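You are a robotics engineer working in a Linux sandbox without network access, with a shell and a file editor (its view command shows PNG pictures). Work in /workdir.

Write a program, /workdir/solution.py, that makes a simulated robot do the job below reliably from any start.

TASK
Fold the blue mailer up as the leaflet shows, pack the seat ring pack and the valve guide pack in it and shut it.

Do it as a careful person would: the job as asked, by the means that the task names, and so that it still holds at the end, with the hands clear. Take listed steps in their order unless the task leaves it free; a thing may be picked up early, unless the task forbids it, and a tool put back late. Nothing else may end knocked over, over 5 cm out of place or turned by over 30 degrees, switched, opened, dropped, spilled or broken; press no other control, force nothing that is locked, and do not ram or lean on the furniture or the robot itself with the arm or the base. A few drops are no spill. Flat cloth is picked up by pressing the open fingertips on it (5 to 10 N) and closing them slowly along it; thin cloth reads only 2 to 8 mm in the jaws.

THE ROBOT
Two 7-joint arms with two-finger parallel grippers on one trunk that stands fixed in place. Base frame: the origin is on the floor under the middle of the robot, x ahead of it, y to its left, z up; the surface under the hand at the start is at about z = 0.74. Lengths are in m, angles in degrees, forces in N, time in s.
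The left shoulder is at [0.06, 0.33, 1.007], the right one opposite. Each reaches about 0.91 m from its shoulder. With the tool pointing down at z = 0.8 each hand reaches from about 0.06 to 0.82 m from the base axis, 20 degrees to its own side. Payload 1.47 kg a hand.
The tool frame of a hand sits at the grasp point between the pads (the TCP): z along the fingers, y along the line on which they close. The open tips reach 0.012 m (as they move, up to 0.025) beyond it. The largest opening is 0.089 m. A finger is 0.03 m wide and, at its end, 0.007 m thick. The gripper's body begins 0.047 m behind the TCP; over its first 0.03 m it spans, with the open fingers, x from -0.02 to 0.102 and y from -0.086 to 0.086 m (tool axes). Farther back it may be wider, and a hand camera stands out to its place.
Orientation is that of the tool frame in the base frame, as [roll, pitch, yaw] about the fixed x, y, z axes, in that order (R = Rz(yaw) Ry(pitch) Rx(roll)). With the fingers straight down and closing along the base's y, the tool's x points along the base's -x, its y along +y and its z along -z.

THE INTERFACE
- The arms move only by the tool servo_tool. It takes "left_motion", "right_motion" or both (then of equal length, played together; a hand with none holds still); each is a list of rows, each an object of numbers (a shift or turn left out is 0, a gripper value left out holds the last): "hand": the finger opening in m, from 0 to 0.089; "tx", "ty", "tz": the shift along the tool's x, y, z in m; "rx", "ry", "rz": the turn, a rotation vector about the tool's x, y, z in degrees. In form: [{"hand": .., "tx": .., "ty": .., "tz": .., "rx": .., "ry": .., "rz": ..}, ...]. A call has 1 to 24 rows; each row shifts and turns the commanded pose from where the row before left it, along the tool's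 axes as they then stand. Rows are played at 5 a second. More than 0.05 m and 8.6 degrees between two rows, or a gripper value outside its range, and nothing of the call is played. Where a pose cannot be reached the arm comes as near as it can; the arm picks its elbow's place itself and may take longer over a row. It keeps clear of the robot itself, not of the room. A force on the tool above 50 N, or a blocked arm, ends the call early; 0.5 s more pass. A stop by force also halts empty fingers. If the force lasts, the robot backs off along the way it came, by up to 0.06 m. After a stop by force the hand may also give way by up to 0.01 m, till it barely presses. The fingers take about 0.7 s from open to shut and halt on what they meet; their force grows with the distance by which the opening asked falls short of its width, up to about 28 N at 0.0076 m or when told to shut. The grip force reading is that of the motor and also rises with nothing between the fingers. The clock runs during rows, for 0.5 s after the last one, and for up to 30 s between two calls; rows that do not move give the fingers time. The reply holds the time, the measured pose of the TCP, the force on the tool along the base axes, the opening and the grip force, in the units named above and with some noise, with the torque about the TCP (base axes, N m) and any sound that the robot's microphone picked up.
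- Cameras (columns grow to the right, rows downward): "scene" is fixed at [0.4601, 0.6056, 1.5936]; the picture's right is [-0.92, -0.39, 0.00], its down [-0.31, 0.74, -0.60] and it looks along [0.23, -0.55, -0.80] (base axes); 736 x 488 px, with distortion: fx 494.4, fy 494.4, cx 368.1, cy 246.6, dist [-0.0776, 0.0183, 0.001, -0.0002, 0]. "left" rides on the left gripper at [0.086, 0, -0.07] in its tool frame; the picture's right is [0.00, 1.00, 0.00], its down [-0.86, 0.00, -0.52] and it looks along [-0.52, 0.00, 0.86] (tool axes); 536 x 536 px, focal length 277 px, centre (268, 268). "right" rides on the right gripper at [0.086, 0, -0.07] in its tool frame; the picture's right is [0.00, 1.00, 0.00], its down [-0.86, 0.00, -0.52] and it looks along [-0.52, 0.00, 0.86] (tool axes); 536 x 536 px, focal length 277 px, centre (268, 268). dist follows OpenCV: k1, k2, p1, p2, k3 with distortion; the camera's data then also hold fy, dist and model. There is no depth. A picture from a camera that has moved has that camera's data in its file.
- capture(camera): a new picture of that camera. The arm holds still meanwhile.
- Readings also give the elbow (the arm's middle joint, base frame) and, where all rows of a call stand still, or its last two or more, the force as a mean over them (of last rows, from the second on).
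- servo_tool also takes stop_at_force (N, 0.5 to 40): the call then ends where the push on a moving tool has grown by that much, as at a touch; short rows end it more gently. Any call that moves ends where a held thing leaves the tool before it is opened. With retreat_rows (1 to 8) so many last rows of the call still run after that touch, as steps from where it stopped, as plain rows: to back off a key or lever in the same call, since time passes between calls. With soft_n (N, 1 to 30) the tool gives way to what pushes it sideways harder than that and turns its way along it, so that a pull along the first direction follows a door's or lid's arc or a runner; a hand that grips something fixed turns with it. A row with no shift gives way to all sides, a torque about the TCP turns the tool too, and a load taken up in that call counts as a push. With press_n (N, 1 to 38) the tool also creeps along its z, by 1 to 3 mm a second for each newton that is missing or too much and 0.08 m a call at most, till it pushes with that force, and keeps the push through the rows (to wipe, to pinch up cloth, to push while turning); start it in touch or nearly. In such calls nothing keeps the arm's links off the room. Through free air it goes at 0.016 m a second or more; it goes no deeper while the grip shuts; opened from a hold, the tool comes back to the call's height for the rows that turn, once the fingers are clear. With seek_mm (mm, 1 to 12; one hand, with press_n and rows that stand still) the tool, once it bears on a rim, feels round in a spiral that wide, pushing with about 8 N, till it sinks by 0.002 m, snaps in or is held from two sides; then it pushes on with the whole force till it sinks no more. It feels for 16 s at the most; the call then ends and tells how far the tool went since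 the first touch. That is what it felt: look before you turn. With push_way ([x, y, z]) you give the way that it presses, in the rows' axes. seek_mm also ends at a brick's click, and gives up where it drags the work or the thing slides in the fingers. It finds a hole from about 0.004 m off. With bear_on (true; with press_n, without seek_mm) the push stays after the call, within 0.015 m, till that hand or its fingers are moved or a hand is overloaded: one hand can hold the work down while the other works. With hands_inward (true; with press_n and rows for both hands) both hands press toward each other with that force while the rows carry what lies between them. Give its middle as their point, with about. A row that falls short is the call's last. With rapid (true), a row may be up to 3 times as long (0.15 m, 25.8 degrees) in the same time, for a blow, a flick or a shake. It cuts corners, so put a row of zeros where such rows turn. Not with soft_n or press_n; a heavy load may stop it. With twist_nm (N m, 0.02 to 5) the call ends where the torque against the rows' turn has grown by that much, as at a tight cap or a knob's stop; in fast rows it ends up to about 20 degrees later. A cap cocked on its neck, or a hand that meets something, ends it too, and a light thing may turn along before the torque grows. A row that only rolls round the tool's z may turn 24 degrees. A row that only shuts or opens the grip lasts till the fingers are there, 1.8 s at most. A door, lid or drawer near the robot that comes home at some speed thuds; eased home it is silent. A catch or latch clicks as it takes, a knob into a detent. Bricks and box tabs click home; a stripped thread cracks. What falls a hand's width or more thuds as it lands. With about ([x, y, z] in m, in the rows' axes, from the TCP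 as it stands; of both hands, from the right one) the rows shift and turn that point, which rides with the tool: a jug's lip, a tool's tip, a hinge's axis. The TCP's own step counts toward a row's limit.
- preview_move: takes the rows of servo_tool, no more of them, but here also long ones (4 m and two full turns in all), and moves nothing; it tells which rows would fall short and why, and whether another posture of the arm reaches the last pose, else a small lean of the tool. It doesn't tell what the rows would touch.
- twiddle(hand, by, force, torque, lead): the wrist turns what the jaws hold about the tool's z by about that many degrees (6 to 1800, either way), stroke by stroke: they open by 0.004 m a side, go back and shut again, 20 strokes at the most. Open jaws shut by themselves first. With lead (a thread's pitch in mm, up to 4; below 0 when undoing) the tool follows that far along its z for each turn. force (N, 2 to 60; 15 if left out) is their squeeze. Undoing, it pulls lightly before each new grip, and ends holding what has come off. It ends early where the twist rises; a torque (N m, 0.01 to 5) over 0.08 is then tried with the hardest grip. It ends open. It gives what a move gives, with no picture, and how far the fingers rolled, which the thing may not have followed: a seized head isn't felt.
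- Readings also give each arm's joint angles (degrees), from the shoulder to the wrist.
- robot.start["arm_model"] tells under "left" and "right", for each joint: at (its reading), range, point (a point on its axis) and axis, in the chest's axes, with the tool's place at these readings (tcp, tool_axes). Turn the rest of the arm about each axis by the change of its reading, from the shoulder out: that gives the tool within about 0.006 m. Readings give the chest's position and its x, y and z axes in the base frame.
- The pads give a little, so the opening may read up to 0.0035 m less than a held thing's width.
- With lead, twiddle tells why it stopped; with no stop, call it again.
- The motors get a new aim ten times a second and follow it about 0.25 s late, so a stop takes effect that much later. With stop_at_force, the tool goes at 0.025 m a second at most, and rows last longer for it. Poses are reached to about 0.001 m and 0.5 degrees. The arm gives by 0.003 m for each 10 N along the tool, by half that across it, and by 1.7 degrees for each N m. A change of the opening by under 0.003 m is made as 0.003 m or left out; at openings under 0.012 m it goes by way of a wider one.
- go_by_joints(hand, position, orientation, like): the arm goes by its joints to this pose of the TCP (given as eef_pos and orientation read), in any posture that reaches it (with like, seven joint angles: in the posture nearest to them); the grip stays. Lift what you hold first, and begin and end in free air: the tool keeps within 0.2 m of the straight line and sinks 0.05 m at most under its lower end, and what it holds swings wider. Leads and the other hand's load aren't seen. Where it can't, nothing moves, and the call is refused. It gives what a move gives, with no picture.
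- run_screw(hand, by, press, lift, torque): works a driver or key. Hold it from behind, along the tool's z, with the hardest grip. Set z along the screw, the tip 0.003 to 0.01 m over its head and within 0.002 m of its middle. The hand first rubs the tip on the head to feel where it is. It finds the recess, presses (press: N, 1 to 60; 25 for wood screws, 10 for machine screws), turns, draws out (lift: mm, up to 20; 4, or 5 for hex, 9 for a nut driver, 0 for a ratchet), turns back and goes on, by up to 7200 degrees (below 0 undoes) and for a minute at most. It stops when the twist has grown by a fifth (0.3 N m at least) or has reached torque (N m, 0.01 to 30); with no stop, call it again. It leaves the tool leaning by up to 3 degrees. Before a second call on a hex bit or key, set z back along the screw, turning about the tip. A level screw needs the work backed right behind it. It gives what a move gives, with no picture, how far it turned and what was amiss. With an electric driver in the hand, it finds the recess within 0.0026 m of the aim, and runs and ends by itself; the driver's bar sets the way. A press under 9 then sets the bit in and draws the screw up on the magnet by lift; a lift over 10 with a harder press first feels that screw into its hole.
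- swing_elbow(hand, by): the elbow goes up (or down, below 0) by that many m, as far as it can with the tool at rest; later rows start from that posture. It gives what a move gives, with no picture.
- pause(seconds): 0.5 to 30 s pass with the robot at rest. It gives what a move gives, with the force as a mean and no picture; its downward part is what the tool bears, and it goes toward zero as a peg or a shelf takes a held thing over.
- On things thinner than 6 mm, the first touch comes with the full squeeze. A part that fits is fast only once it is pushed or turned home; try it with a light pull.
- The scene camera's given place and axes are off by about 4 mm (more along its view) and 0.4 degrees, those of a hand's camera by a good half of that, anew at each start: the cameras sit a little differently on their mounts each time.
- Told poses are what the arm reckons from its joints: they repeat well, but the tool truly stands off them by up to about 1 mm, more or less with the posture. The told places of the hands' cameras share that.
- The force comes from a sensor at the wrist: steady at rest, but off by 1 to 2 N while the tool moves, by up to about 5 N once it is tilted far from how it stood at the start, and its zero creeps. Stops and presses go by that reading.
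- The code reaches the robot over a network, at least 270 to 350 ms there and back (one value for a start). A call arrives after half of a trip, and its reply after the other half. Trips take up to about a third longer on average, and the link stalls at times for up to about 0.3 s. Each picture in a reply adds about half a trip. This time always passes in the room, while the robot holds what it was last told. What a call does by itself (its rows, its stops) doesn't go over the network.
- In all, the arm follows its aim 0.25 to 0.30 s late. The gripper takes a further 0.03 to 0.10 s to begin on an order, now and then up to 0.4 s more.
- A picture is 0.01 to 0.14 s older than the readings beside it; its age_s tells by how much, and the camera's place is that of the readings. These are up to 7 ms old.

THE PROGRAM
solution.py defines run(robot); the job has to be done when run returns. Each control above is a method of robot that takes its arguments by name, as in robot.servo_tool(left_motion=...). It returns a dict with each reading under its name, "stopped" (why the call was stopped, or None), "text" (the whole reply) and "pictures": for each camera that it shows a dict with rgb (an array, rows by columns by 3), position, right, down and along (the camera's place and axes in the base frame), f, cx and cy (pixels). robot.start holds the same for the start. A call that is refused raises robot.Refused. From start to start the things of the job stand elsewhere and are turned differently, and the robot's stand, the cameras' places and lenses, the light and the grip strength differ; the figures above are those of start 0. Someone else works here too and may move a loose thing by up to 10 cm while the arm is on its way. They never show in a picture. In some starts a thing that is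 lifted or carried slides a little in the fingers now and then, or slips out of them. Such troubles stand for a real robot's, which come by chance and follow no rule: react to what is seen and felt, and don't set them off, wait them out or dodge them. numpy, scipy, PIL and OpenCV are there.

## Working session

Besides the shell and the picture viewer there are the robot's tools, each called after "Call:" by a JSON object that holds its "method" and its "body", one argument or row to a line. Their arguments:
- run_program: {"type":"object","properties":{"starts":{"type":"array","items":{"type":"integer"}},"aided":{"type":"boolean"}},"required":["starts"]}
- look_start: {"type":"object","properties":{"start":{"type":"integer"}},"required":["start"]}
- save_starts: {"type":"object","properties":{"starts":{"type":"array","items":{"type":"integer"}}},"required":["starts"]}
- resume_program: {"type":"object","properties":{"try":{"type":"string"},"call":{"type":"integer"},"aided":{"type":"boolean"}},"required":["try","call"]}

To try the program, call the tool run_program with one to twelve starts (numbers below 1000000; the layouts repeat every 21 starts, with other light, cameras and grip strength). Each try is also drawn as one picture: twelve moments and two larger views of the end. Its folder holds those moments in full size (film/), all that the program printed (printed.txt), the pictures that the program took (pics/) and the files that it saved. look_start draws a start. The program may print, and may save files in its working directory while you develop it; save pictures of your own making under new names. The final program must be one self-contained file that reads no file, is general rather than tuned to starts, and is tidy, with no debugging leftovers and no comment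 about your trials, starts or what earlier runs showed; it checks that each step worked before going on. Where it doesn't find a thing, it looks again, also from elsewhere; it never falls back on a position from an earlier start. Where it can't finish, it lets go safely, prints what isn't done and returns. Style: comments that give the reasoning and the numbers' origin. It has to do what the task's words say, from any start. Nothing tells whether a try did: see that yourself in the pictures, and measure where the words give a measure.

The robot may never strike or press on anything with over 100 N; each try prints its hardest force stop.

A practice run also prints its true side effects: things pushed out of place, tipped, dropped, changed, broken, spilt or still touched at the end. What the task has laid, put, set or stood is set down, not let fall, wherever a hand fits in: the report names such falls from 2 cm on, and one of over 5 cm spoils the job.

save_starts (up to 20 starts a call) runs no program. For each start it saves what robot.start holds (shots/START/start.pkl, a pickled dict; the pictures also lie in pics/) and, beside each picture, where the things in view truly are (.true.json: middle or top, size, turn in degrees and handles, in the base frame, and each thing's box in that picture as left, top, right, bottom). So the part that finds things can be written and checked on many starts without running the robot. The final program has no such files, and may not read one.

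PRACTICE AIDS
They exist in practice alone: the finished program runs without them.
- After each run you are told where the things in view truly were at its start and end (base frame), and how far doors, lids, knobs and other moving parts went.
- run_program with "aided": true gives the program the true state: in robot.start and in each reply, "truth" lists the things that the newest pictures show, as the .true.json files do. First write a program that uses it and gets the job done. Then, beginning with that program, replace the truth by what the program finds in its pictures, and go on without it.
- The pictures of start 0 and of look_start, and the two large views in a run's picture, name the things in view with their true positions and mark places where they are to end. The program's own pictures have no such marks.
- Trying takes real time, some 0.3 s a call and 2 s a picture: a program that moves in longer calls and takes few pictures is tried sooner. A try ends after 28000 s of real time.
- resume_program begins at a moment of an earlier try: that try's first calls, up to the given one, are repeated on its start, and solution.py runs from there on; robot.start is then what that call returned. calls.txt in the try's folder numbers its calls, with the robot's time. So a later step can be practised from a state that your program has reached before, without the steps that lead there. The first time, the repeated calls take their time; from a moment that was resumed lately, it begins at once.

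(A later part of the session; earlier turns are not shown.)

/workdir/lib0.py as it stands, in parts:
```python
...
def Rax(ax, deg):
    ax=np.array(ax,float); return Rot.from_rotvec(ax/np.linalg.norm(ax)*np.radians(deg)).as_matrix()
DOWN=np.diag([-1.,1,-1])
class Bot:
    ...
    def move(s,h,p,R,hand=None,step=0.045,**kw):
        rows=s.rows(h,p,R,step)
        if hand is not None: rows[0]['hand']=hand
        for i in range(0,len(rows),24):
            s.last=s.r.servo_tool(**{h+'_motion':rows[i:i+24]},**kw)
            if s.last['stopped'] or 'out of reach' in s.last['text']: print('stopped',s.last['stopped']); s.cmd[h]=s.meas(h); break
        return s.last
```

View /workdir/pics/a.png

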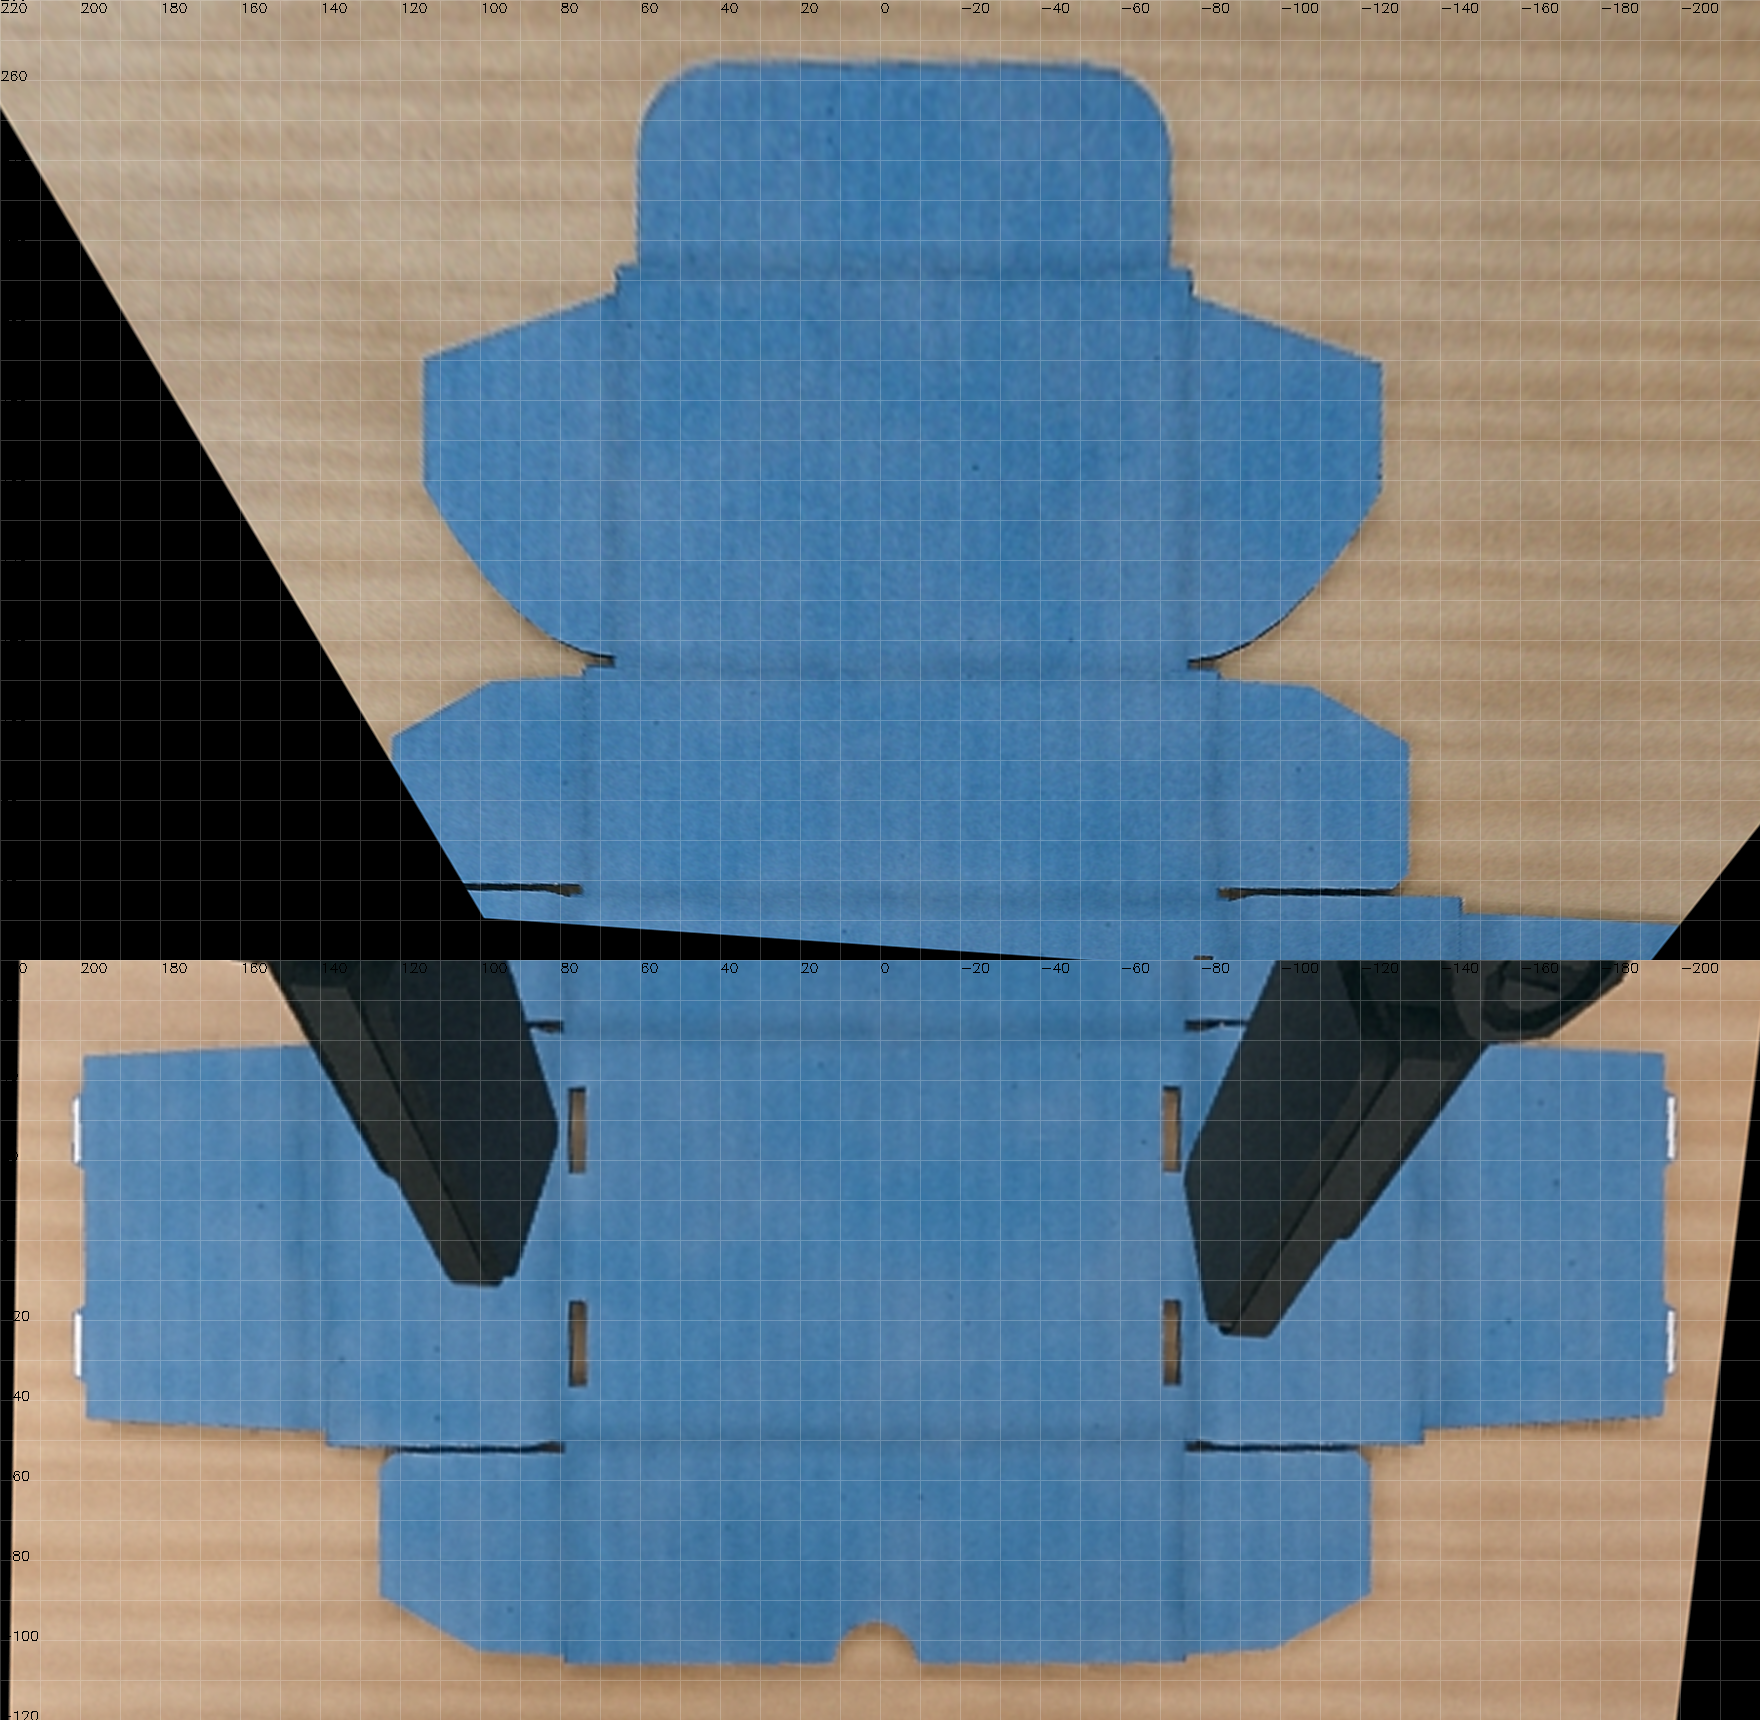

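```bash
cd /workdir; cat lib0.py > solution.py; cat >> solution.py <<'E'
def run(robot):
    b=Bot(robot)
    # left camera looks horizontally toward -y
    RL=Rax([0,0,1],-90)@Rax([0,1,0],-58.7)@DOWN
    r=b.move('left',[0.45,0.25,1.0],DOWN)
    r=b.move('right',[0.45,-0.10,0.90],DOWN)
    r=b.move('left',[0.45,0.14,0.93],RL)
    print(r['left_eef_pos'],r['left_orientation'],r['left_joint angles'])
    out=[]
    for R,w in [(DOWN,0.089),(DOWN,0),(Rax([0,0,1],90)@DOWN,0),(Rax([0,0,1],90)@DOWN,0.03),(Rax([0,0,1],90)@DOWN,0.06),(Rax([0,0,1],90)@DOWN,0.089)]:
        r=b.move('right',[0.45,-0.10,0.90],R,hand=w)
        r=robot.pause(seconds=1)
        out.append([r['right_eef_pos'],r['right_orientation'],r['right_width']])
        robot.capture(camera='left');robot.capture(camera='right')
    json.dump(out,open('poses.json','w'))
    print(out)
E
```

```text
(no output)
```

Call:
{"method": "run_program", "body": {
  "starts": [0]
}}

```text
start 0: the program ran to its end; ended at 36 s after 27 calls; force stops 0; side effects: none; picture: runs/005_start0/film.png
truly, at the start (base frame, m): blue mailer middle [0.588, 0.089, 0.741], turned -86.0 degrees; seat ring pack middle [0.588, 0.367, 0.748], turned -5.0 degrees; blue mailer inside top [0.592, 0.089, 0.743], turned -86.0 degrees; valve guide pack middle [0.574, -0.251, 0.748], turned -126.0 degrees; blue mailer right front ear middle [0.515, -0.02, 0.741], turned to -0.0 degrees (shut 90.0, open 0.0); blue mailer right inner wall middle [0.6, -0.088, 0.741], turned to 0.0 degrees (shut 90.0, open 0.0); blue mailer right wall top middle [0.598, -0.056, 0.741], turned to 0.0 degrees (shut 90.0, open 0.0); blue mailer right outer wall middle [0.595, -0.024, 0.741], turned to -0.0 degrees (shut 90.0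, open 0.0); blue mailer front wall middle [0.507, 0.083, 0.741], turned to 0.0 degrees (shut 90.0, open 0.0); blue mailer left front ear middle [0.501, 0.186, 0.741], turned to -0.0 degrees (shut 90.0, open 0.0); blue mailer right back ear middle [0.675, -0.009, 0.741], turned to 0.0 degrees (shut 90.0, open 0.0); blue mailer left wall top middle [0.578, 0.233, 0.741], turned to 0.0 degrees (shut 90.0, open 0.0); blue mailer left inner wall middle [0.576, 0.265, 0.741], turned to 0.0 degrees (shut 90.0, open 0.0); blue mailer left outer wall middle [0.58, 0.201, 0.741], turned to -0.0 degrees (shut 90.0, open 0.0); blue mailer back wall middle [0.669, 0.094, 0.741], turned to -0.0 degrees (shut 90.0, open 0.0); blue mailer right lid wing middle [0.756, 0.007, 0.741], turned to 0.0 degrees (shut 90.0, open 0.0)
truly, at the end (base frame, m): blue mailer middle [0.588, 0.089, 0.741], turned -86.0 degrees; seat ring pack middle [0.588, 0.367, 0.748], turned -5.0 degrees; blue mailer inside top [0.592, 0.089, 0.743], turned -86.0 degrees; valve guide pack middle [0.574, -0.251, 0.748], turned -126.0 degrees; blue mailer right front ear middle [0.515, -0.02, 0.741], turned to -0.0 degrees (shut 90.0, open 0.0); blue mailer right inner wall middle [0.6, -0.088, 0.741], turned to 0.0 degrees (shut 90.0, open 0.0); blue mailer left front ear middle [0.501, 0.186, 0.741], turned to -0.0 degrees (shut 90.0, open 0.0); blue mailer right wall top middle [0.598, -0.056, 0.741], turned to 0.0 degrees (shut 90.0, open 0.0); blue mailer right outer wall middle [0.595, -0.024, 0.741], turned to -0.0 degrees (shut 90.0, open 0.0); blue mailer front wall middle [0.507, 0.083, 0.741], turned to 0.0 degrees (shut 90.0, open 0.0); blue mailer left outer wall middle [0.58, 0.201, 0.741],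 turned to -0.0 degrees (shut 90.0, open 0.0); blue mailer left wall top middle [0.578, 0.233, 0.741], turned to 0.0 degrees (shut 90.0, open 0.0); blue mailer left inner wall middle [0.576, 0.265, 0.741], turned to 0.0 degrees (shut 90.0, open 0.0); blue mailer right back ear middle [0.675, -0.009, 0.741], turned to 0.0 degrees (shut 90.0, open 0.0); blue mailer left back ear middle [0.661, 0.197, 0.741], turned to 0.0 degrees (shut 90.0, open 0.0); blue mailer back wall middle [0.669, 0.094, 0.741], turned to -0.0 degrees (shut 90.0, open 0.0)
truly, parts that move: blue mailer right front ear turns from 90 (shut) to 0 (open) degrees: -0 at the start, -0 to -0 on the way, -0 at the end; blue mailer right inner wall turns from 90 (shut) to 0 (open) degrees: 0 at the start, 0 to 0 on the way, 0 at the end; blue mailer right wall top turns from 90 (shut) to 0 (open) degrees: 0 at the start, 0 to 0 on the way, 0 at the end; blue mailer right outer wall turns from 90 (shut) to 0 (open) degrees: -0 at the start, -0 to -0 on the way, -0 at the end; blue mailer front wall turns from 90 (shut) to 0 (open) degrees: 0 at the start, 0 to 0 on the way, 0 at the end; blue mailer left front ear turns from 90 (shut) to 0 (open) degrees: -0 at the start, -0 to -0 on the way, -0 at the end; blue mailer right back ear turns from 90 (shut) to 0 (open) degrees: 0 at the start, 0 to 0 on the way, 0 at the end; blue mailer left wall top turns from 90 (shut) to 0 (open) degrees: 0 at the start, 0 to 0 on the way, 0 at the end
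stopped None
[0.449, 0.1729, 0.953] [-165.9, 39.8, 127.8] [101.4, -115.6, -67.9, 143.2, -79.9, 82.4, -175.2]
stopped None
stopped None
stopped None
stopped None
[[[0.4497, -0.1004, 0.9], [-180.0, 0.0, 179.9], 0.0887], [[0.4497, -0.1004, 0.9], [-180.0, 0.0, 179.9], 0.0], [[0.4502, -0.0996, 0.9002], [-180.0, 0.1, -102.6], 0.0], [[0.4499, -0.1001, 0.8999], [180.0, -0.1, -102.0], 0.0301], [[0.4499, -0.1001, 0.8999], [180.0, -0.1, -102.0], 0.0599], [[0.4499, -0.1001, 0.8999], [180.0, -0.1, -102.0], 0.0887]]
```

```bash
cd /workdir; python3 -c "
import cv2,numpy as np,glob
f=sorted(glob.glob('runs/005_start0/pics/*left.png'))[1:]
g=sorted(glob.glob('runs/005_start0/pics/*right.png'))[1:]
print(f)
ims=[cv2.imread(i)[::-1,::-1] for i in [f[0],f[1],f[2],f[5],g[1],g[3]]]
cv2.imwrite('pics/a.png',np.vstack([np.hstack(ims[:3]),np.hstack(ims[3:6])]))
"
```

```text
['runs/005_start0/pics/007_left.png', 'runs/005_start0/pics/012_left.png', 'runs/005_start0/pics/017_left.png', 'runs/005_start0/pics/022_left.png', 'runs/005_start0/pics/026_left.png', 'runs/005_start0/pics/031_left.png']
```

View /workdir/pics/a.png

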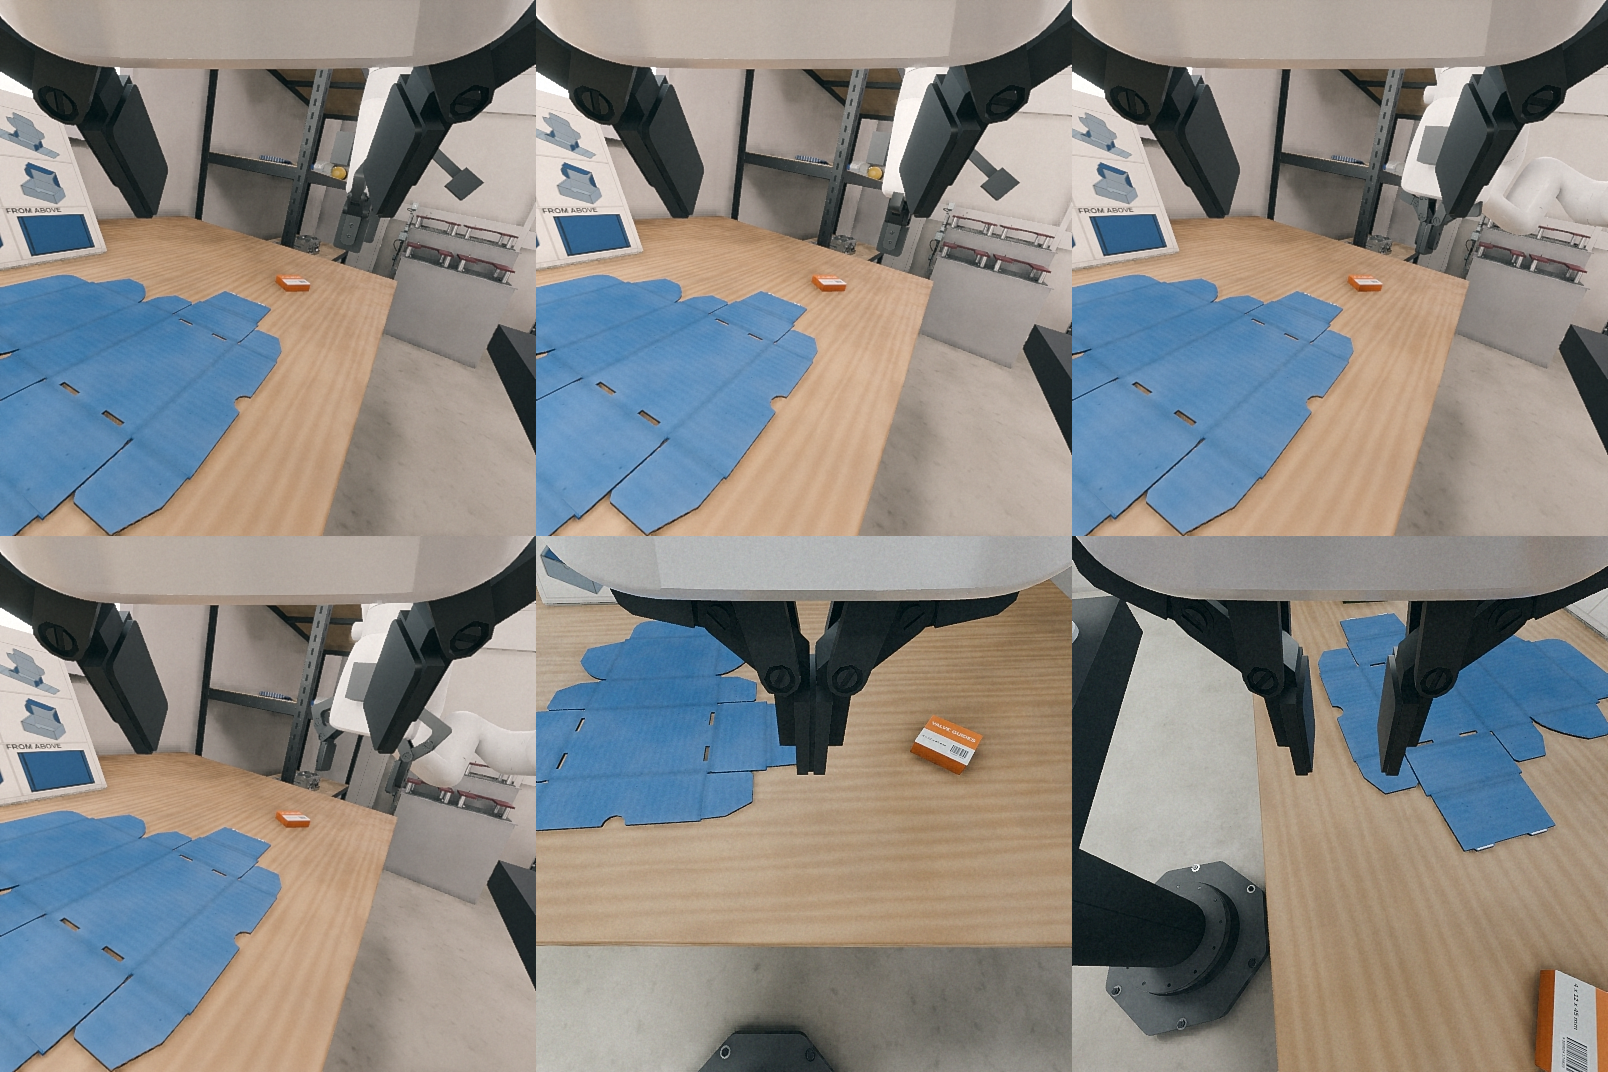

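```bash
cd /workdir; cat > lib1.py <<'E'
import numpy as np, cv2, json, pickle
from scipy.spatial.transform import Rotation as Rot
HANDS=('left','right')
def Rm(rpy): return Rot.from_euler('xyz', rpy, degrees=True).as_matrix()
def rpy(R): return [float(a) for a in Rot.from_matrix(R).as_euler('xyz', degrees=True)]
def Rax(ax, deg):
    ax=np.array(ax,float); return Rot.from_rotvec(ax/np.linalg.norm(ax)*np.radians(deg)).as_matrix()
def RX(a): return Rax([1,0,0],a)
def RY(a): return Rax([0,1,0],a)
def RZ(a): return Rax([0,0,1],a)
DOWN=np.diag([-1.,1,-1])
def tiplen(w):
    y=w/2+0.026-0.035
    return 0.059098+np.sqrt(0.055**2-y*y)+0.0608-0.150
LOG=open('log.txt','w')
def log(*a):
    print(*[np.round(x,4).tolist() if isinstance(x,np.ndarray) else (round(x,4) if isinstance(x,float) else x) for x in a],file=LOG); LOG.flush()
SHORT={'blue mailer':'base'}
class Bot:
    def __init__(s, robot):
        s.r=robot; s.last=robot.start; s.n=0
        if 'left_eef_pos' not in s.last: s.last=robot.pause(seconds=0.5)
        s.cmd={h:s.meas(h) for h in HANDS}; s.w={h:s.last[h+'_width'] for h in HANDS}
        s.o=np.zeros(3); s.B=np.eye(3); s.snaps=[]; s.T={}
    def meas(s,h): return np.array(s.last[h+'_eef_pos'],float),Rm(s.last[h+'_orientation'])
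    def frame(s,o,deg): s.o=np.array(o,float); s.B=RZ(deg)
    def pose(s,tip,R=DOWN,w=0.0,off=(0,0,0)):
        "tip in mm in the box frame; off = point on the hand relative to the middle of the tips (mm, tool axes)"
        Rw=s.B@R
        return (s.o+s.B@np.array(tip,float)/1000-Rw@(np.array([0,0,tiplen(w)])+np.array(off)/1000),Rw,w)
    def tip(s,h):
        p,R=s.meas(h); return np.round(s.B.T@(p+R[:,2]*tiplen(s.last[h+'_width'])-s.o)*1000,1)
    def force(s,h): return np.round(s.B.T@np.array(s.last[h+'_ft_force']),1)
    def need(s,a,b,step,ang):
        return max(1,int(np.ceil(max(np.linalg.norm(b[0]-a[0])/step,np.degrees(Rot.from_matrix(a[1].T@b[1]).magnitude())/ang)-1e-6)))
    def go(s,left=None,right=None,step=0.03,ang=8,still=0,**kw):
        way={h:(v if isinstance(v,list) else [v]) for h,v in (('left',left),('right',right)) if v is not None}
        m=max(len(v) for v in way.values())
        for h in way: way[h]=[(*s.cmd[h],s.w[h])]+way[h]+[way[h][-1]]*(m-len(way[h]))
        seq={h:[way[h][0]] for h in way}
        for i in range(m):
            n=max(s.need(v[i],v[i+1],step,ang) for v in way.values())
            for h,v in way.items():
                a,b=v[i],v[i+1]; rv=Rot.from_matrix(a[1].T@b[1]).as_rotvec()
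                for k in range(1,n+1):
                    f=k/n; seq[h].append((a[0]+(b[0]-a[0])*f,a[1]@Rot.from_rotvec(rv*f).as_matrix(),a[2]+(b[2]-a[2])*f))
        for h in seq: seq[h]+=[seq[h][-1]]*still
        N=len(next(iter(seq.values())))-1
        for i in range(0,N,24):
            arg={}
            for h,v in seq.items():
                rows=[]
                for a,b in zip(v[i:i+24],v[i+1:i+25]):
                    d=a[1].T@(b[0]-a[0]); r=Rot.from_matrix(a[1].T@b[1]).as_rotvec(degrees=True)
                    row=dict(zip(('tx','ty','tz','rx','ry','rz'),map(float,[*d,*r])))
                    if abs(b[2]-a[2])>1e-6: row['hand']=float(np.clip(b[2],0,0.089))
                    rows.append(row); e=b
                arg[h+'_motion']=rows; s.cmd[h]=e[:2]; s.w[h]=e[2]
            s.last=s.r.servo_tool(**arg,**kw); s.n+=1
            extra=[l for l in s.last['text'].split('\n') if not l.startswith(('t:','left_','right_','chest')) and 'joints allow' not in l]
            if extra: log('   !',' | '.join(extra))
            bad=s.last['stopped'] or 'out of reach' in s.last['text']
            if bad or 'press_n' in kw or 'soft_n' in kw:
                for h in seq: s.cmd[h]=s.meas(h)
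            if bad: return False
        return True
    def sync(s,h):
        p,R=s.meas(h); log('   sync',h,(p-s.cmd[h][0])*1000,np.degrees(Rot.from_matrix(R.T@s.cmd[h][1]).magnitude())); s.cmd[h]=(p,R)
    def st(s,tag,hands=HANDS):
        log(tag,'t=%.0f'%s.last['t'],*[x for h in hands for x in (h[0].upper(),s.tip(h),s.force(h))],s.angles(s.last))
    def angles(s,r):
        out=[]
        for t in r.get('truth',[]):
            s.T[t['name']]=t
            if 'now' in t and abs(t['now'])>1.5: out.append(''.join(w[0] if w!='lid' else 'D' for w in t['name'].split()[2:]).upper()+'=%.0f'%t['now'])
            if t['name']=='blue mailer': out.insert(0,'base=%s/%g/%g'%(np.round(s.B.T@(np.array(t['centre'])-s.o)*1000).astype(int).tolist(),t['yaw'],t['tilt']))
        return ' '.join(out)
    def snap(s,tag,cams=('scene',)):
        for c in cams:
            r=s.r.capture(camera=c); P=r['pictures'][c]; im=P['rgb'][:,:,::-1].copy()
            if c=='scene':
                d=s.o+[0,0,0.05]-P['position']; z=d@P['along']; x=P['f']*d@P['right']/z+P['cx']; y=P['f']*d@P['down']/z+P['cy']; k=P['f']*0.19/z
                im=cv2.warpAffine(im,np.array([[200/k,0,200-x*200/k],[0,200/k,200-y*200/k]]),(400,400),flags=cv2.INTER_CUBIC)
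            else: im=cv2.resize(im[::-1,::-1],(400,400),interpolation=cv2.INTER_AREA)
            cv2.putText(im,tag+' '+c[0],(3,16),0,.55,(0,0,255),2); s.snaps.append(im)
            log('snap',tag,c,s.angles(r))
        ims=s.snaps+[s.snaps[0]*0]*(-len(s.snaps)%4)
        cv2.imwrite('snaps.png',np.vstack([np.hstack(ims[i:i+4]) for i in range(0,len(ims),4)]))
E
cat lib1.py > solution.py; cat >> solution.py <<'E'
def run(robot):
    b=Bot(robot); b.frame([0.588,0.089,0.74],4); P=b.pose
    RL=RX(-30)@DOWN   # left hand leans to the left
    b.go(left=P([0,50,100],RL),right=P([-115,-40,150]))
    b.go(left=P([0,50,12],RL)); b.sync('left')
    b.go(left=P([0,50,-5],RL),stop_at_force=4); b.st('touch')
    b.go(left=P(b.tip('left'),RL),still=3,press_n=12,bear_on=True); b.st('bear')
    RR=RX(0)@DOWN
    b.go(right=P([-130,-50,8],RR)); b.sync('right')
    b.go(right=P([-130,-50,-8],RR),stop_at_force=3); b.st('touch table')
    b.go(right=P([-130,-50,5],RR)); b.sync('right')
    b.go(right=P([-130,-50,0.8],RR),still=2); b.st('low')
    b.snap('a',('scene','right'))
    b.go(right=P([-115,-50,0.8],RR),stop_at_force=3,step=0.002); b.st('edge')
    t=b.tip('right'); L=-52.5-(t[0]+15)-1.0
    for a in (5,10,20,30,45,60):
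        b.go(right=P([-52.5-15-L*np.cos(np.radians(a)),-50,0.8+L*np.sin(np.radians(a))],RR),step=0.003,still=2); b.st('a%d'%a)
    b.snap('b',('scene','right'))
    b.go(right=P([-140,-50,50],RR),still=2); b.st('off')
    b.snap('c',('scene','right'))
E
```

```text
(no output)
```

Call:
{"method": "run_program", "body": {
  "starts": [0],
  "aided": true
}}

```text
start 0: the program ran to its end; ended at 33 s after 22 calls; force stops 0; side effects: spares mailer is still touched; picture: runs/006_start0/film.png
truly, at the start (base frame, m): blue mailer middle [0.588, 0.089, 0.741], turned -86.0 degrees; seat ring pack middle [0.588, 0.367, 0.748], turned -5.0 degrees; blue mailer inside top [0.592, 0.089, 0.743], turned -86.0 degrees; valve guide pack middle [0.574, -0.251, 0.748], turned -126.0 degrees; blue mailer right front ear middle [0.515, -0.02, 0.741], turned to -0.0 degrees (shut 90.0, open 0.0); blue mailer right inner wall middle [0.6, -0.088, 0.741], turned to 0.0 degrees (shut 90.0, open 0.0); blue mailer right wall top middle [0.598, -0.056, 0.741], turned to 0.0 degrees (shut 90.0, open 0.0); blue mailer right outer wall middle [0.595, -0.024, 0.741], turned to -0.0 degrees (shut 90.0, open 0.0); blue mailer front wall middle [0.507, 0.083, 0.741], turned to 0.0 degrees (shut 90.0, open 0.0); blue mailer left front ear middle [0.501, 0.186, 0.741], turned to -0.0 degrees (shut 90.0, open 0.0); blue mailer right back ear middle [0.675, -0.009, 0.741], turned to 0.0 degrees (shut 90.0, open 0.0); blue mailer left wall top middle [0.578, 0.233, 0.741], turned to 0.0 degrees (shut 90.0, open 0.0); blue mailer left inner wall middle [0.576, 0.265, 0.741], turned to 0.0 degrees (shut 90.0, open 0.0); blue mailer left outer wall middle [0.58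, 0.201, 0.741], turned to -0.0 degrees (shut 90.0, open 0.0); blue mailer back wall middle [0.669, 0.094, 0.741], turned to -0.0 degrees (shut 90.0, open 0.0); blue mailer right lid wing middle [0.756, 0.007, 0.741], turned to 0.0 degrees (shut 90.0, open 0.0)
truly, at the end (base frame, m): blue mailer middle [0.591, 0.085, 0.741], turned -86.0 degrees; seat ring pack middle [0.588, 0.367, 0.748], turned -5.0 degrees; blue mailer inside top [0.595, 0.086, 0.743], turned -86.0 degrees; valve guide pack middle [0.574, -0.251, 0.748], turned -126.0 degrees; blue mailer left outer wall middle [0.583, 0.198, 0.741], turned to 0.0 degrees (shut 90.0, open 0.0); blue mailer left wall top middle [0.581, 0.23, 0.742], turned to -0.0 degrees (shut 90.0, open 0.0); blue mailer left front ear middle [0.504, 0.183, 0.742], turned to 0.0 degrees (shut 90.0, open 0.0); blue mailer left back ear middle [0.663, 0.194, 0.742], turned to 0.0 degrees (shut 90.0, open 0.0); blue mailer front wall middle [0.51, 0.08, 0.742], turned to 0.7 degrees (shut 90.0, open 0.0); blue mailer back wall middle [0.672, 0.091, 0.742], turned to 0.0 degrees (shut 90.0, open 0.0); blue mailer right front ear middle [0.518, -0.023, 0.742], turned to 0.0 degrees (shut 90.0, open 0.0); blue mailer left inner wall middle [0.578, 0.262, 0.742], turned to -0.0 degrees (shut 90.0, open 0.0); blue mailer left lid wing middle [0.746, 0.19, 0.742], turned to 0.0 degrees (shut 90.0, open 0.0); blue mailer right outer wall middle [0.598, -0.027, 0.742], turned to 0.1 degrees (shut 90.0, open 0.0); blue mailer lid middle [0.752, 0.097, 0.742], turned to -0.0 degrees (shut 90.0, open 0.0); blue mailer right back ear middle [0.678, -0.012, 0.742], turned to 0.1 degrees (shut 90.0, open 0.0)
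truly, parts that move: blue mailer right front ear turns from 90 (shut) to 0 (open) degrees: -0 at the start, -0 to -0 on the way, 0 at the end; blue mailer right inner wall turns from 90 (shut) to 0 (open) degrees: 0 at the start, 0 to 0 on the way, 0 at the end; blue mailer right wall top turns from 90 (shut) to 0 (open) degrees: 0 at the start, 0 to 0 on the way, -0 at the end; blue mailer right outer wall turns from 90 (shut) to 0 (open) degrees: -0 at the start, -0 to 0.2 on the way, 0.1 at the end; blue mailer front wall turns from 90 (shut) to 0 (open) degrees: 0 at the start, 0 to 0.7 on the way, 0.7 at the end; blue mailer left front ear turns from 90 (shut) to 0 (open) degrees: -0 at the start, -0 to -0 on the way, 0 at the end; blue mailer right back ear turns from 90 (shut) to 0 (open) degrees: 0 at the start, 0 to 0.1 on the way, 0.1 at the end; blue mailer left wall top turns from 90 (shut) to 0 (open) degrees: 0 at the start, 0 to 0 on the way, -0 at the end
```

```bash
cd /workdir; d=$(ls -d runs/* | tail -1); ls $d; cat $d/log.txt
```

```text
calls.txt
film
film.png
log.txt
pics
printed.txt
snaps.png
solution.py
   sync left [-0.3696, -0.1271, -0.4203] 0.3162
   ! stopped in row 1 (left hand): the force on the tool changed by as much as was asked; the commanded pose now lies on the row's line, as far along as the tool got
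touch t=6 L [0.0, 49.7, 5.0] [0.1, 0.9, 0.8] R [-115.0, -40.1, 149.6] [-0.4, -0.5, 0.0] base=[0, -1, 1]/-86/0
bear t=8 L [1.8, 47.1, 4.2] [-1.4, 3.4, 10.8] R [-115.2, -40.1, 149.7] [0.1, -0.2, 0.1] base=[2, -3, 1]/-86/0
   sync right [0.5955, 0.2465, -0.1566] 0.2236
   ! stopped in row 1 (right hand): the force on the tool changed by as much as was asked; the commanded pose now lies on the row's line, as far along as the tool got
touch table t=11 L [2.1, 46.7, 4.0] [-1.9, 3.5, 12.2] R [-130.6, -50.3, 0.2] [0.2, -0.4, 0.6] base=[2, -3, 1]/-86/0
   sync right [0.3955, 0.1465, 0.1434] 0.245
low t=14 L [2.1, 46.6, 4.0] [-1.9, 3.5, 12.5] R [-130.2, -50.3, 0.5] [0.3, -0.3, -0.1] base=[2, -3, 1]/-86/0
snap a scene base=[2, -3, 1]/-86/0
snap a right base=[2, -3, 1]/-86/0
   ! stopped in row 6 (right hand): the force on the tool changed by as much as was asked; the commanded pose now lies on the row's line, as far along as the tool got
edge t=17 L [2.0, 46.4, 4.0] [-1.6, 3.4, 12.2] R [-123.1, -49.9, 0.5] [0.2, -0.2, 0.1] base=[2, -3, 1]/-86/0
a5 t=18 L [2.1, 46.2, 4.0] [-1.3, 3.2, 12.3] R [-122.3, -49.9, 5.6] [0.1, -0.1, -0.1] base=[2, -3, 1]/-86/0
a10 t=20 L [2.1, 46.2, 4.0] [-1.3, 2.9, 12.3] R [-121.5, -49.8, 10.0] [0.3, -0.2, -0.2] base=[2, -3, 1]/-86/0
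a20 t=22 L [2.2, 46.2, 4.0] [-1.1, 2.8, 12.1] R [-119.0, -49.7, 19.6] [0.0, 0.3, 0.2] base=[2, -3, 1]/-86/0
a30 t=24 L [2.2, 46.1, 4.0] [-1.2, 2.7, 11.8] R [-114.9, -49.6, 28.4] [0.1, -0.0, -0.3] base=[2, -3, 1]/-86/0
a45 t=27 L [2.2, 46.1, 4.0] [-1.0, 2.6, 12.0] R [-106.6, -50.4, 40.0] [0.3, -0.0, -0.1] base=[3, -3, 1]/-86/0
a60 t=29 L [2.3, 46.0, 4.0] [-0.9, 2.6, 11.9] R [-95.2, -50.1, 48.7] [0.3, -0.0, 0.0] base=[3, -3, 1]/-86/0
snap b scene base=[3, -3, 1]/-86/0
snap b right base=[3, -3, 1]/-86/0
off t=32 L [2.4, 46.0, 4.0] [-0.9, 2.7, 12.2] R [-140.3, -50.3, 50.1] [0.3, -0.0, 0.0] base=[3, -3, 1]/-86/0
snap c scene base=[3, -3, 1]/-86/0
snap c right base=[3, -3, 1]/-86/0
```

```bash
cd /workdir; cat lib1.py > solution.py; cat >> solution.py <<'E'
def run(robot):
    b=Bot(robot); b.frame([0.588,0.089,0.74],4); P=b.pose
    RL=RX(-30)@DOWN   # left hand leans to the left
    b.go(left=P([0,50,100],RL),right=P([-130,-50,100]))
    b.go(left=P([0,50,12],RL),right=P([-130,-50,10]))
    b.go(left=P([0,50,0],RL),step=0.003,still=2); b.st('hold')
    RR=RX(0)@DOWN
    b.go(right=P([-128,-50,0.8],RR),still=2); b.st('low')
    for u in (-125,-124,-123):
        b.go(right=P([u,-50,0.8],RR),still=2); b.st('u%d'%u)
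    L=55.0
    for a in (3,6,10,20,30,45,60):
        b.go(right=P([-52.5-15-L*np.cos(np.radians(a)),-50,0.8+L*np.sin(np.radians(a))],RR),step=0.003,still=2); b.st('a%d'%a)
    b.snap('b',('scene','right'))
    b.go(right=P([-140,-50,50],RR),still=2); b.st('off')
    b.snap('c',('scene','right'))
E
```

```text
(no output)
```

Call:
{"method": "run_program", "body": {
  "starts": [0],
  "aided": true
}}

```text
start 0: the program ran to its end; ended at 29 s after 19 calls; force stops 0; side effects: spares mailer is still touched; picture: runs/007_start0/film.png
truly, at the start (base frame, m): blue mailer middle [0.588, 0.089, 0.741], turned -86.0 degrees; seat ring pack middle [0.588, 0.367, 0.748], turned -5.0 degrees; blue mailer inside top [0.592, 0.089, 0.743], turned -86.0 degrees; valve guide pack middle [0.574, -0.251, 0.748], turned -126.0 degrees; blue mailer right front ear middle [0.515, -0.02, 0.741], turned to -0.0 degrees (shut 90.0, open 0.0); blue mailer right inner wall middle [0.6, -0.088, 0.741], turned to 0.0 degrees (shut 90.0, open 0.0); blue mailer right wall top middle [0.598, -0.056, 0.741], turned to 0.0 degrees (shut 90.0, open 0.0); blue mailer right outer wall middle [0.595, -0.024, 0.741], turned to -0.0 degrees (shut 90.0, open 0.0); blue mailer front wall middle [0.507, 0.083, 0.741], turned to 0.0 degrees (shut 90.0, open 0.0); blue mailer left front ear middle [0.501, 0.186, 0.741], turned to -0.0 degrees (shut 90.0, open 0.0); blue mailer right back ear middle [0.675, -0.009, 0.741], turned to 0.0 degrees (shut 90.0, open 0.0); blue mailer left wall top middle [0.578, 0.233, 0.741], turned to 0.0 degrees (shut 90.0, open 0.0); blue mailer left inner wall middle [0.576, 0.265, 0.741], turned to 0.0 degrees (shut 90.0, open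 0.0); blue mailer left outer wall middle [0.58, 0.201, 0.741], turned to -0.0 degrees (shut 90.0, open 0.0); blue mailer back wall middle [0.669, 0.094, 0.741], turned to -0.0 degrees (shut 90.0, open 0.0); blue mailer right lid wing middle [0.756, 0.007, 0.741], turned to 0.0 degrees (shut 90.0, open 0.0)
truly, at the end (base frame, m): blue mailer middle [0.59, 0.088, 0.741], turned -86.0 degrees; seat ring pack middle [0.588, 0.367, 0.748], turned -5.0 degrees; blue mailer inside top [0.594, 0.088, 0.743], turned -86.0 degrees; valve guide pack middle [0.574, -0.251, 0.748], turned -126.0 degrees; blue mailer left outer wall middle [0.581, 0.2, 0.741], turned to 0.0 degrees (shut 90.0, open 0.0); blue mailer left wall top middle [0.579, 0.233, 0.742], turned to -0.0 degrees (shut 90.0, open 0.0); blue mailer left front ear middle [0.502, 0.185, 0.742], turned to 0.0 degrees (shut 90.0, open 0.0); blue mailer left back ear middle [0.662, 0.197, 0.742], turned to 0.0 degrees (shut 90.0, open 0.0); blue mailer front wall middle [0.509, 0.082, 0.742], turned to 1.2 degrees (shut 90.0, open 0.0); blue mailer back wall middle [0.672, 0.095, 0.741], turned to 0.0 degrees (shut 90.0, open 0.0); blue mailer right front ear middle [0.518, -0.021, 0.742], turned to -0.0 degrees (shut 90.0, open 0.0); blue mailer left inner wall middle [0.576, 0.264, 0.742], turned to -0.0 degrees (shut 90.0, open 0.0); blue mailer left lid wing middle [0.744, 0.194, 0.742], turned to 0.0 degrees (shut 90.0, open 0.0); blue mailer right outer wall middle [0.599, -0.024, 0.742], turned to 0.0 degrees (shut 90.0, open 0.0); blue mailer lid middle [0.751, 0.101, 0.742], turned to -0.0 degrees (shut 90.0, open 0.0); blue mailer right back ear middle [0.678, -0.008, 0.742], turned to 0.0 degrees (shut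 90.0, open 0.0)
truly, parts that move: blue mailer right front ear turns from 90 (shut) to 0 (open) degrees: -0 at the start, -0 to -0 on the way, -0 at the end; blue mailer right inner wall turns from 90 (shut) to 0 (open) degrees: 0 at the start, 0 to 0 on the way, 0 at the end; blue mailer right wall top turns from 90 (shut) to 0 (open) degrees: 0 at the start, 0 to 0 on the way, -0 at the end; blue mailer right outer wall turns from 90 (shut) to 0 (open) degrees: -0 at the start, -0 to -0 on the way, 0 at the end; blue mailer front wall turns from 90 (shut) to 0 (open) degrees: 0 at the start, 0 to 1.5 on the way, 1.2 at the end; blue mailer left front ear turns from 90 (shut) to 0 (open) degrees: -0 at the start, -0 to -0 on the way, 0 at the end; blue mailer right back ear turns from 90 (shut) to 0 (open) degrees: 0 at the start, 0 to 0 on the way, 0 at the end; blue mailer left wall top turns from 90 (shut) to 0 (open) degrees: 0 at the start, 0 to 0 on the way, -0 at the end
```

```bash
cd /workdir; d=$(ls -d runs/* | tail -1); cat $d/log.txt; cp $d/snaps.png pics/s.png
```

```text
hold t=6 L [0.3, 49.7, 4.2] [-3.0, 2.4, 8.3] R [-130.3, -49.7, 9.9] [-0.0, -0.1, -0.1] base=[0, -1, 1]/-86/0
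low t=8 L [0.3, 49.6, 4.2] [-3.0, 2.1, 8.2] R [-128.0, -50.1, 0.3] [0.5, -0.1, 0.5] base=[0, -1, 1]/-86/0
u-125 t=9 L [0.4, 49.6, 4.2] [-2.6, 2.2, 8.1] R [-124.8, -49.9, 0.6] [-0.4, -0.4, -0.1] base=[0, -1, 1]/-86/0
u-124 t=11 L [0.7, 49.5, 4.3] [-2.1, 1.8, 7.8] R [-124.5, -49.6, 0.7] [-1.5, -0.9, 0.1] base=[1, -1, 1]/-86/0
u-123 t=12 L [0.9, 49.6, 4.2] [-1.7, 1.3, 7.7] R [-124.0, -49.6, 0.6] [-1.6, -1.1, 0.0] base=[1, -1, 1]/-86/0
a3 t=14 L [1.3, 49.5, 4.2] [-0.9, 0.9, 7.9] R [-122.8, -49.8, 3.5] [-2.0, -0.9, -0.2] base=[2, -1, 1]/-86/0
a6 t=15 L [1.4, 49.4, 4.2] [-1.1, 1.1, 8.0] R [-122.6, -49.6, 6.4] [0.1, -0.1, -0.1] base=[2, -1, 1]/-86/0
a10 t=17 L [1.4, 49.4, 4.2] [-1.1, 1.0, 8.1] R [-121.6, -49.4, 9.8] [0.1, -0.1, 0.0] base=[2, -1, 1]/-86/0
a20 t=19 L [1.4, 49.4, 4.2] [-0.8, 0.8, 8.0] R [-119.7, -49.8, 19.2] [0.1, -0.0, -0.3] base=[2, -1, 1]/-86/0
a30 t=21 L [1.4, 49.4, 4.2] [-0.8, 0.9, 8.0] R [-115.4, -49.7, 28.2] [0.3, -0.0, 0.1] base=[2, -1, 1]/-86/0
a45 t=23 L [1.4, 49.4, 4.2] [-0.8, 1.0, 8.0] R [-107.1, -49.5, 39.5] [0.4, 0.1, -0.2] base=[2, -1, 1]/-86/0
a60 t=26 L [1.4, 49.4, 4.2] [-0.6, 0.8, 8.0] R [-95.5, -49.9, 48.5] [0.3, 0.1, 0.1] base=[2, -1, 1]/-86/0
snap b scene base=[2, -1, 1]/-86/0
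snap b right base=[2, -1, 1]/-86/0
off t=28 L [1.4, 49.4, 4.2] [-0.7, 0.8, 7.9] R [-140.5, -50.4, 50.0] [0.3, 0.3, -0.3] base=[2, -1, 1]/-86/0
snap c scene base=[2, -1, 1]/-86/0
snap c right base=[2, -1, 1]/-86/0
```

View /workdir/pics/s.png

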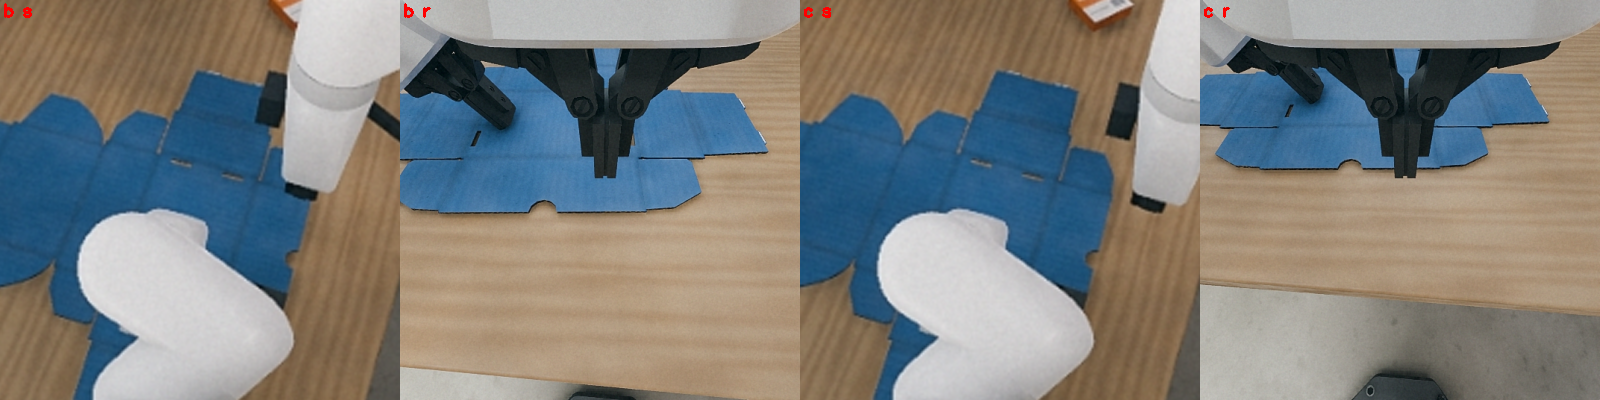

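```bash
cd /workdir; cat lib1.py > solution.py; cat >> solution.py <<'E'
def run(robot):
    b=Bot(robot); b.frame([0.588,0.089,0.74],4); P=b.pose
    RL=RX(-35)@DOWN   # left hand leans to the left
    RR=RY(-6)@RZ(-90)@DOWN
    W=0.089
    log(RR)
    def Q(u,z,R=RR): return P([u,-55,z],R,W,off=(0,-44.5,0))
    b.go(left=P([0,60,100],RL),right=Q(-125,100))
    b.go(left=P([0,60,12],RL),right=Q(-125,10))
    b.go(left=P([0,60,-4],RL),step=0.003,still=2); b.st('hold')
    b.go(right=Q(-115,1.2),still=2); b.st('low')
    b.snap('a',('scene','right','left'))
    for u in (-109,-107,-105,-103):
        b.go(right=Q(u,1.2),still=2); b.st('u%d'%u)
    L=50.0
    for a in (3,6,10,20,30,45,60,75,90):
        b.go(right=Q(-52.5-L*np.cos(np.radians(a)),1.2+L*np.sin(np.radians(a))*(1-a/400)),step=0.003,still=2); b.st('a%d'%a)
    b.snap('b',('scene','right','left'))
    b.go(right=Q(-110,50),still=2); b.st('off')
    b.snap('c',('scene','right'))
E
```

```text
(no output)
```

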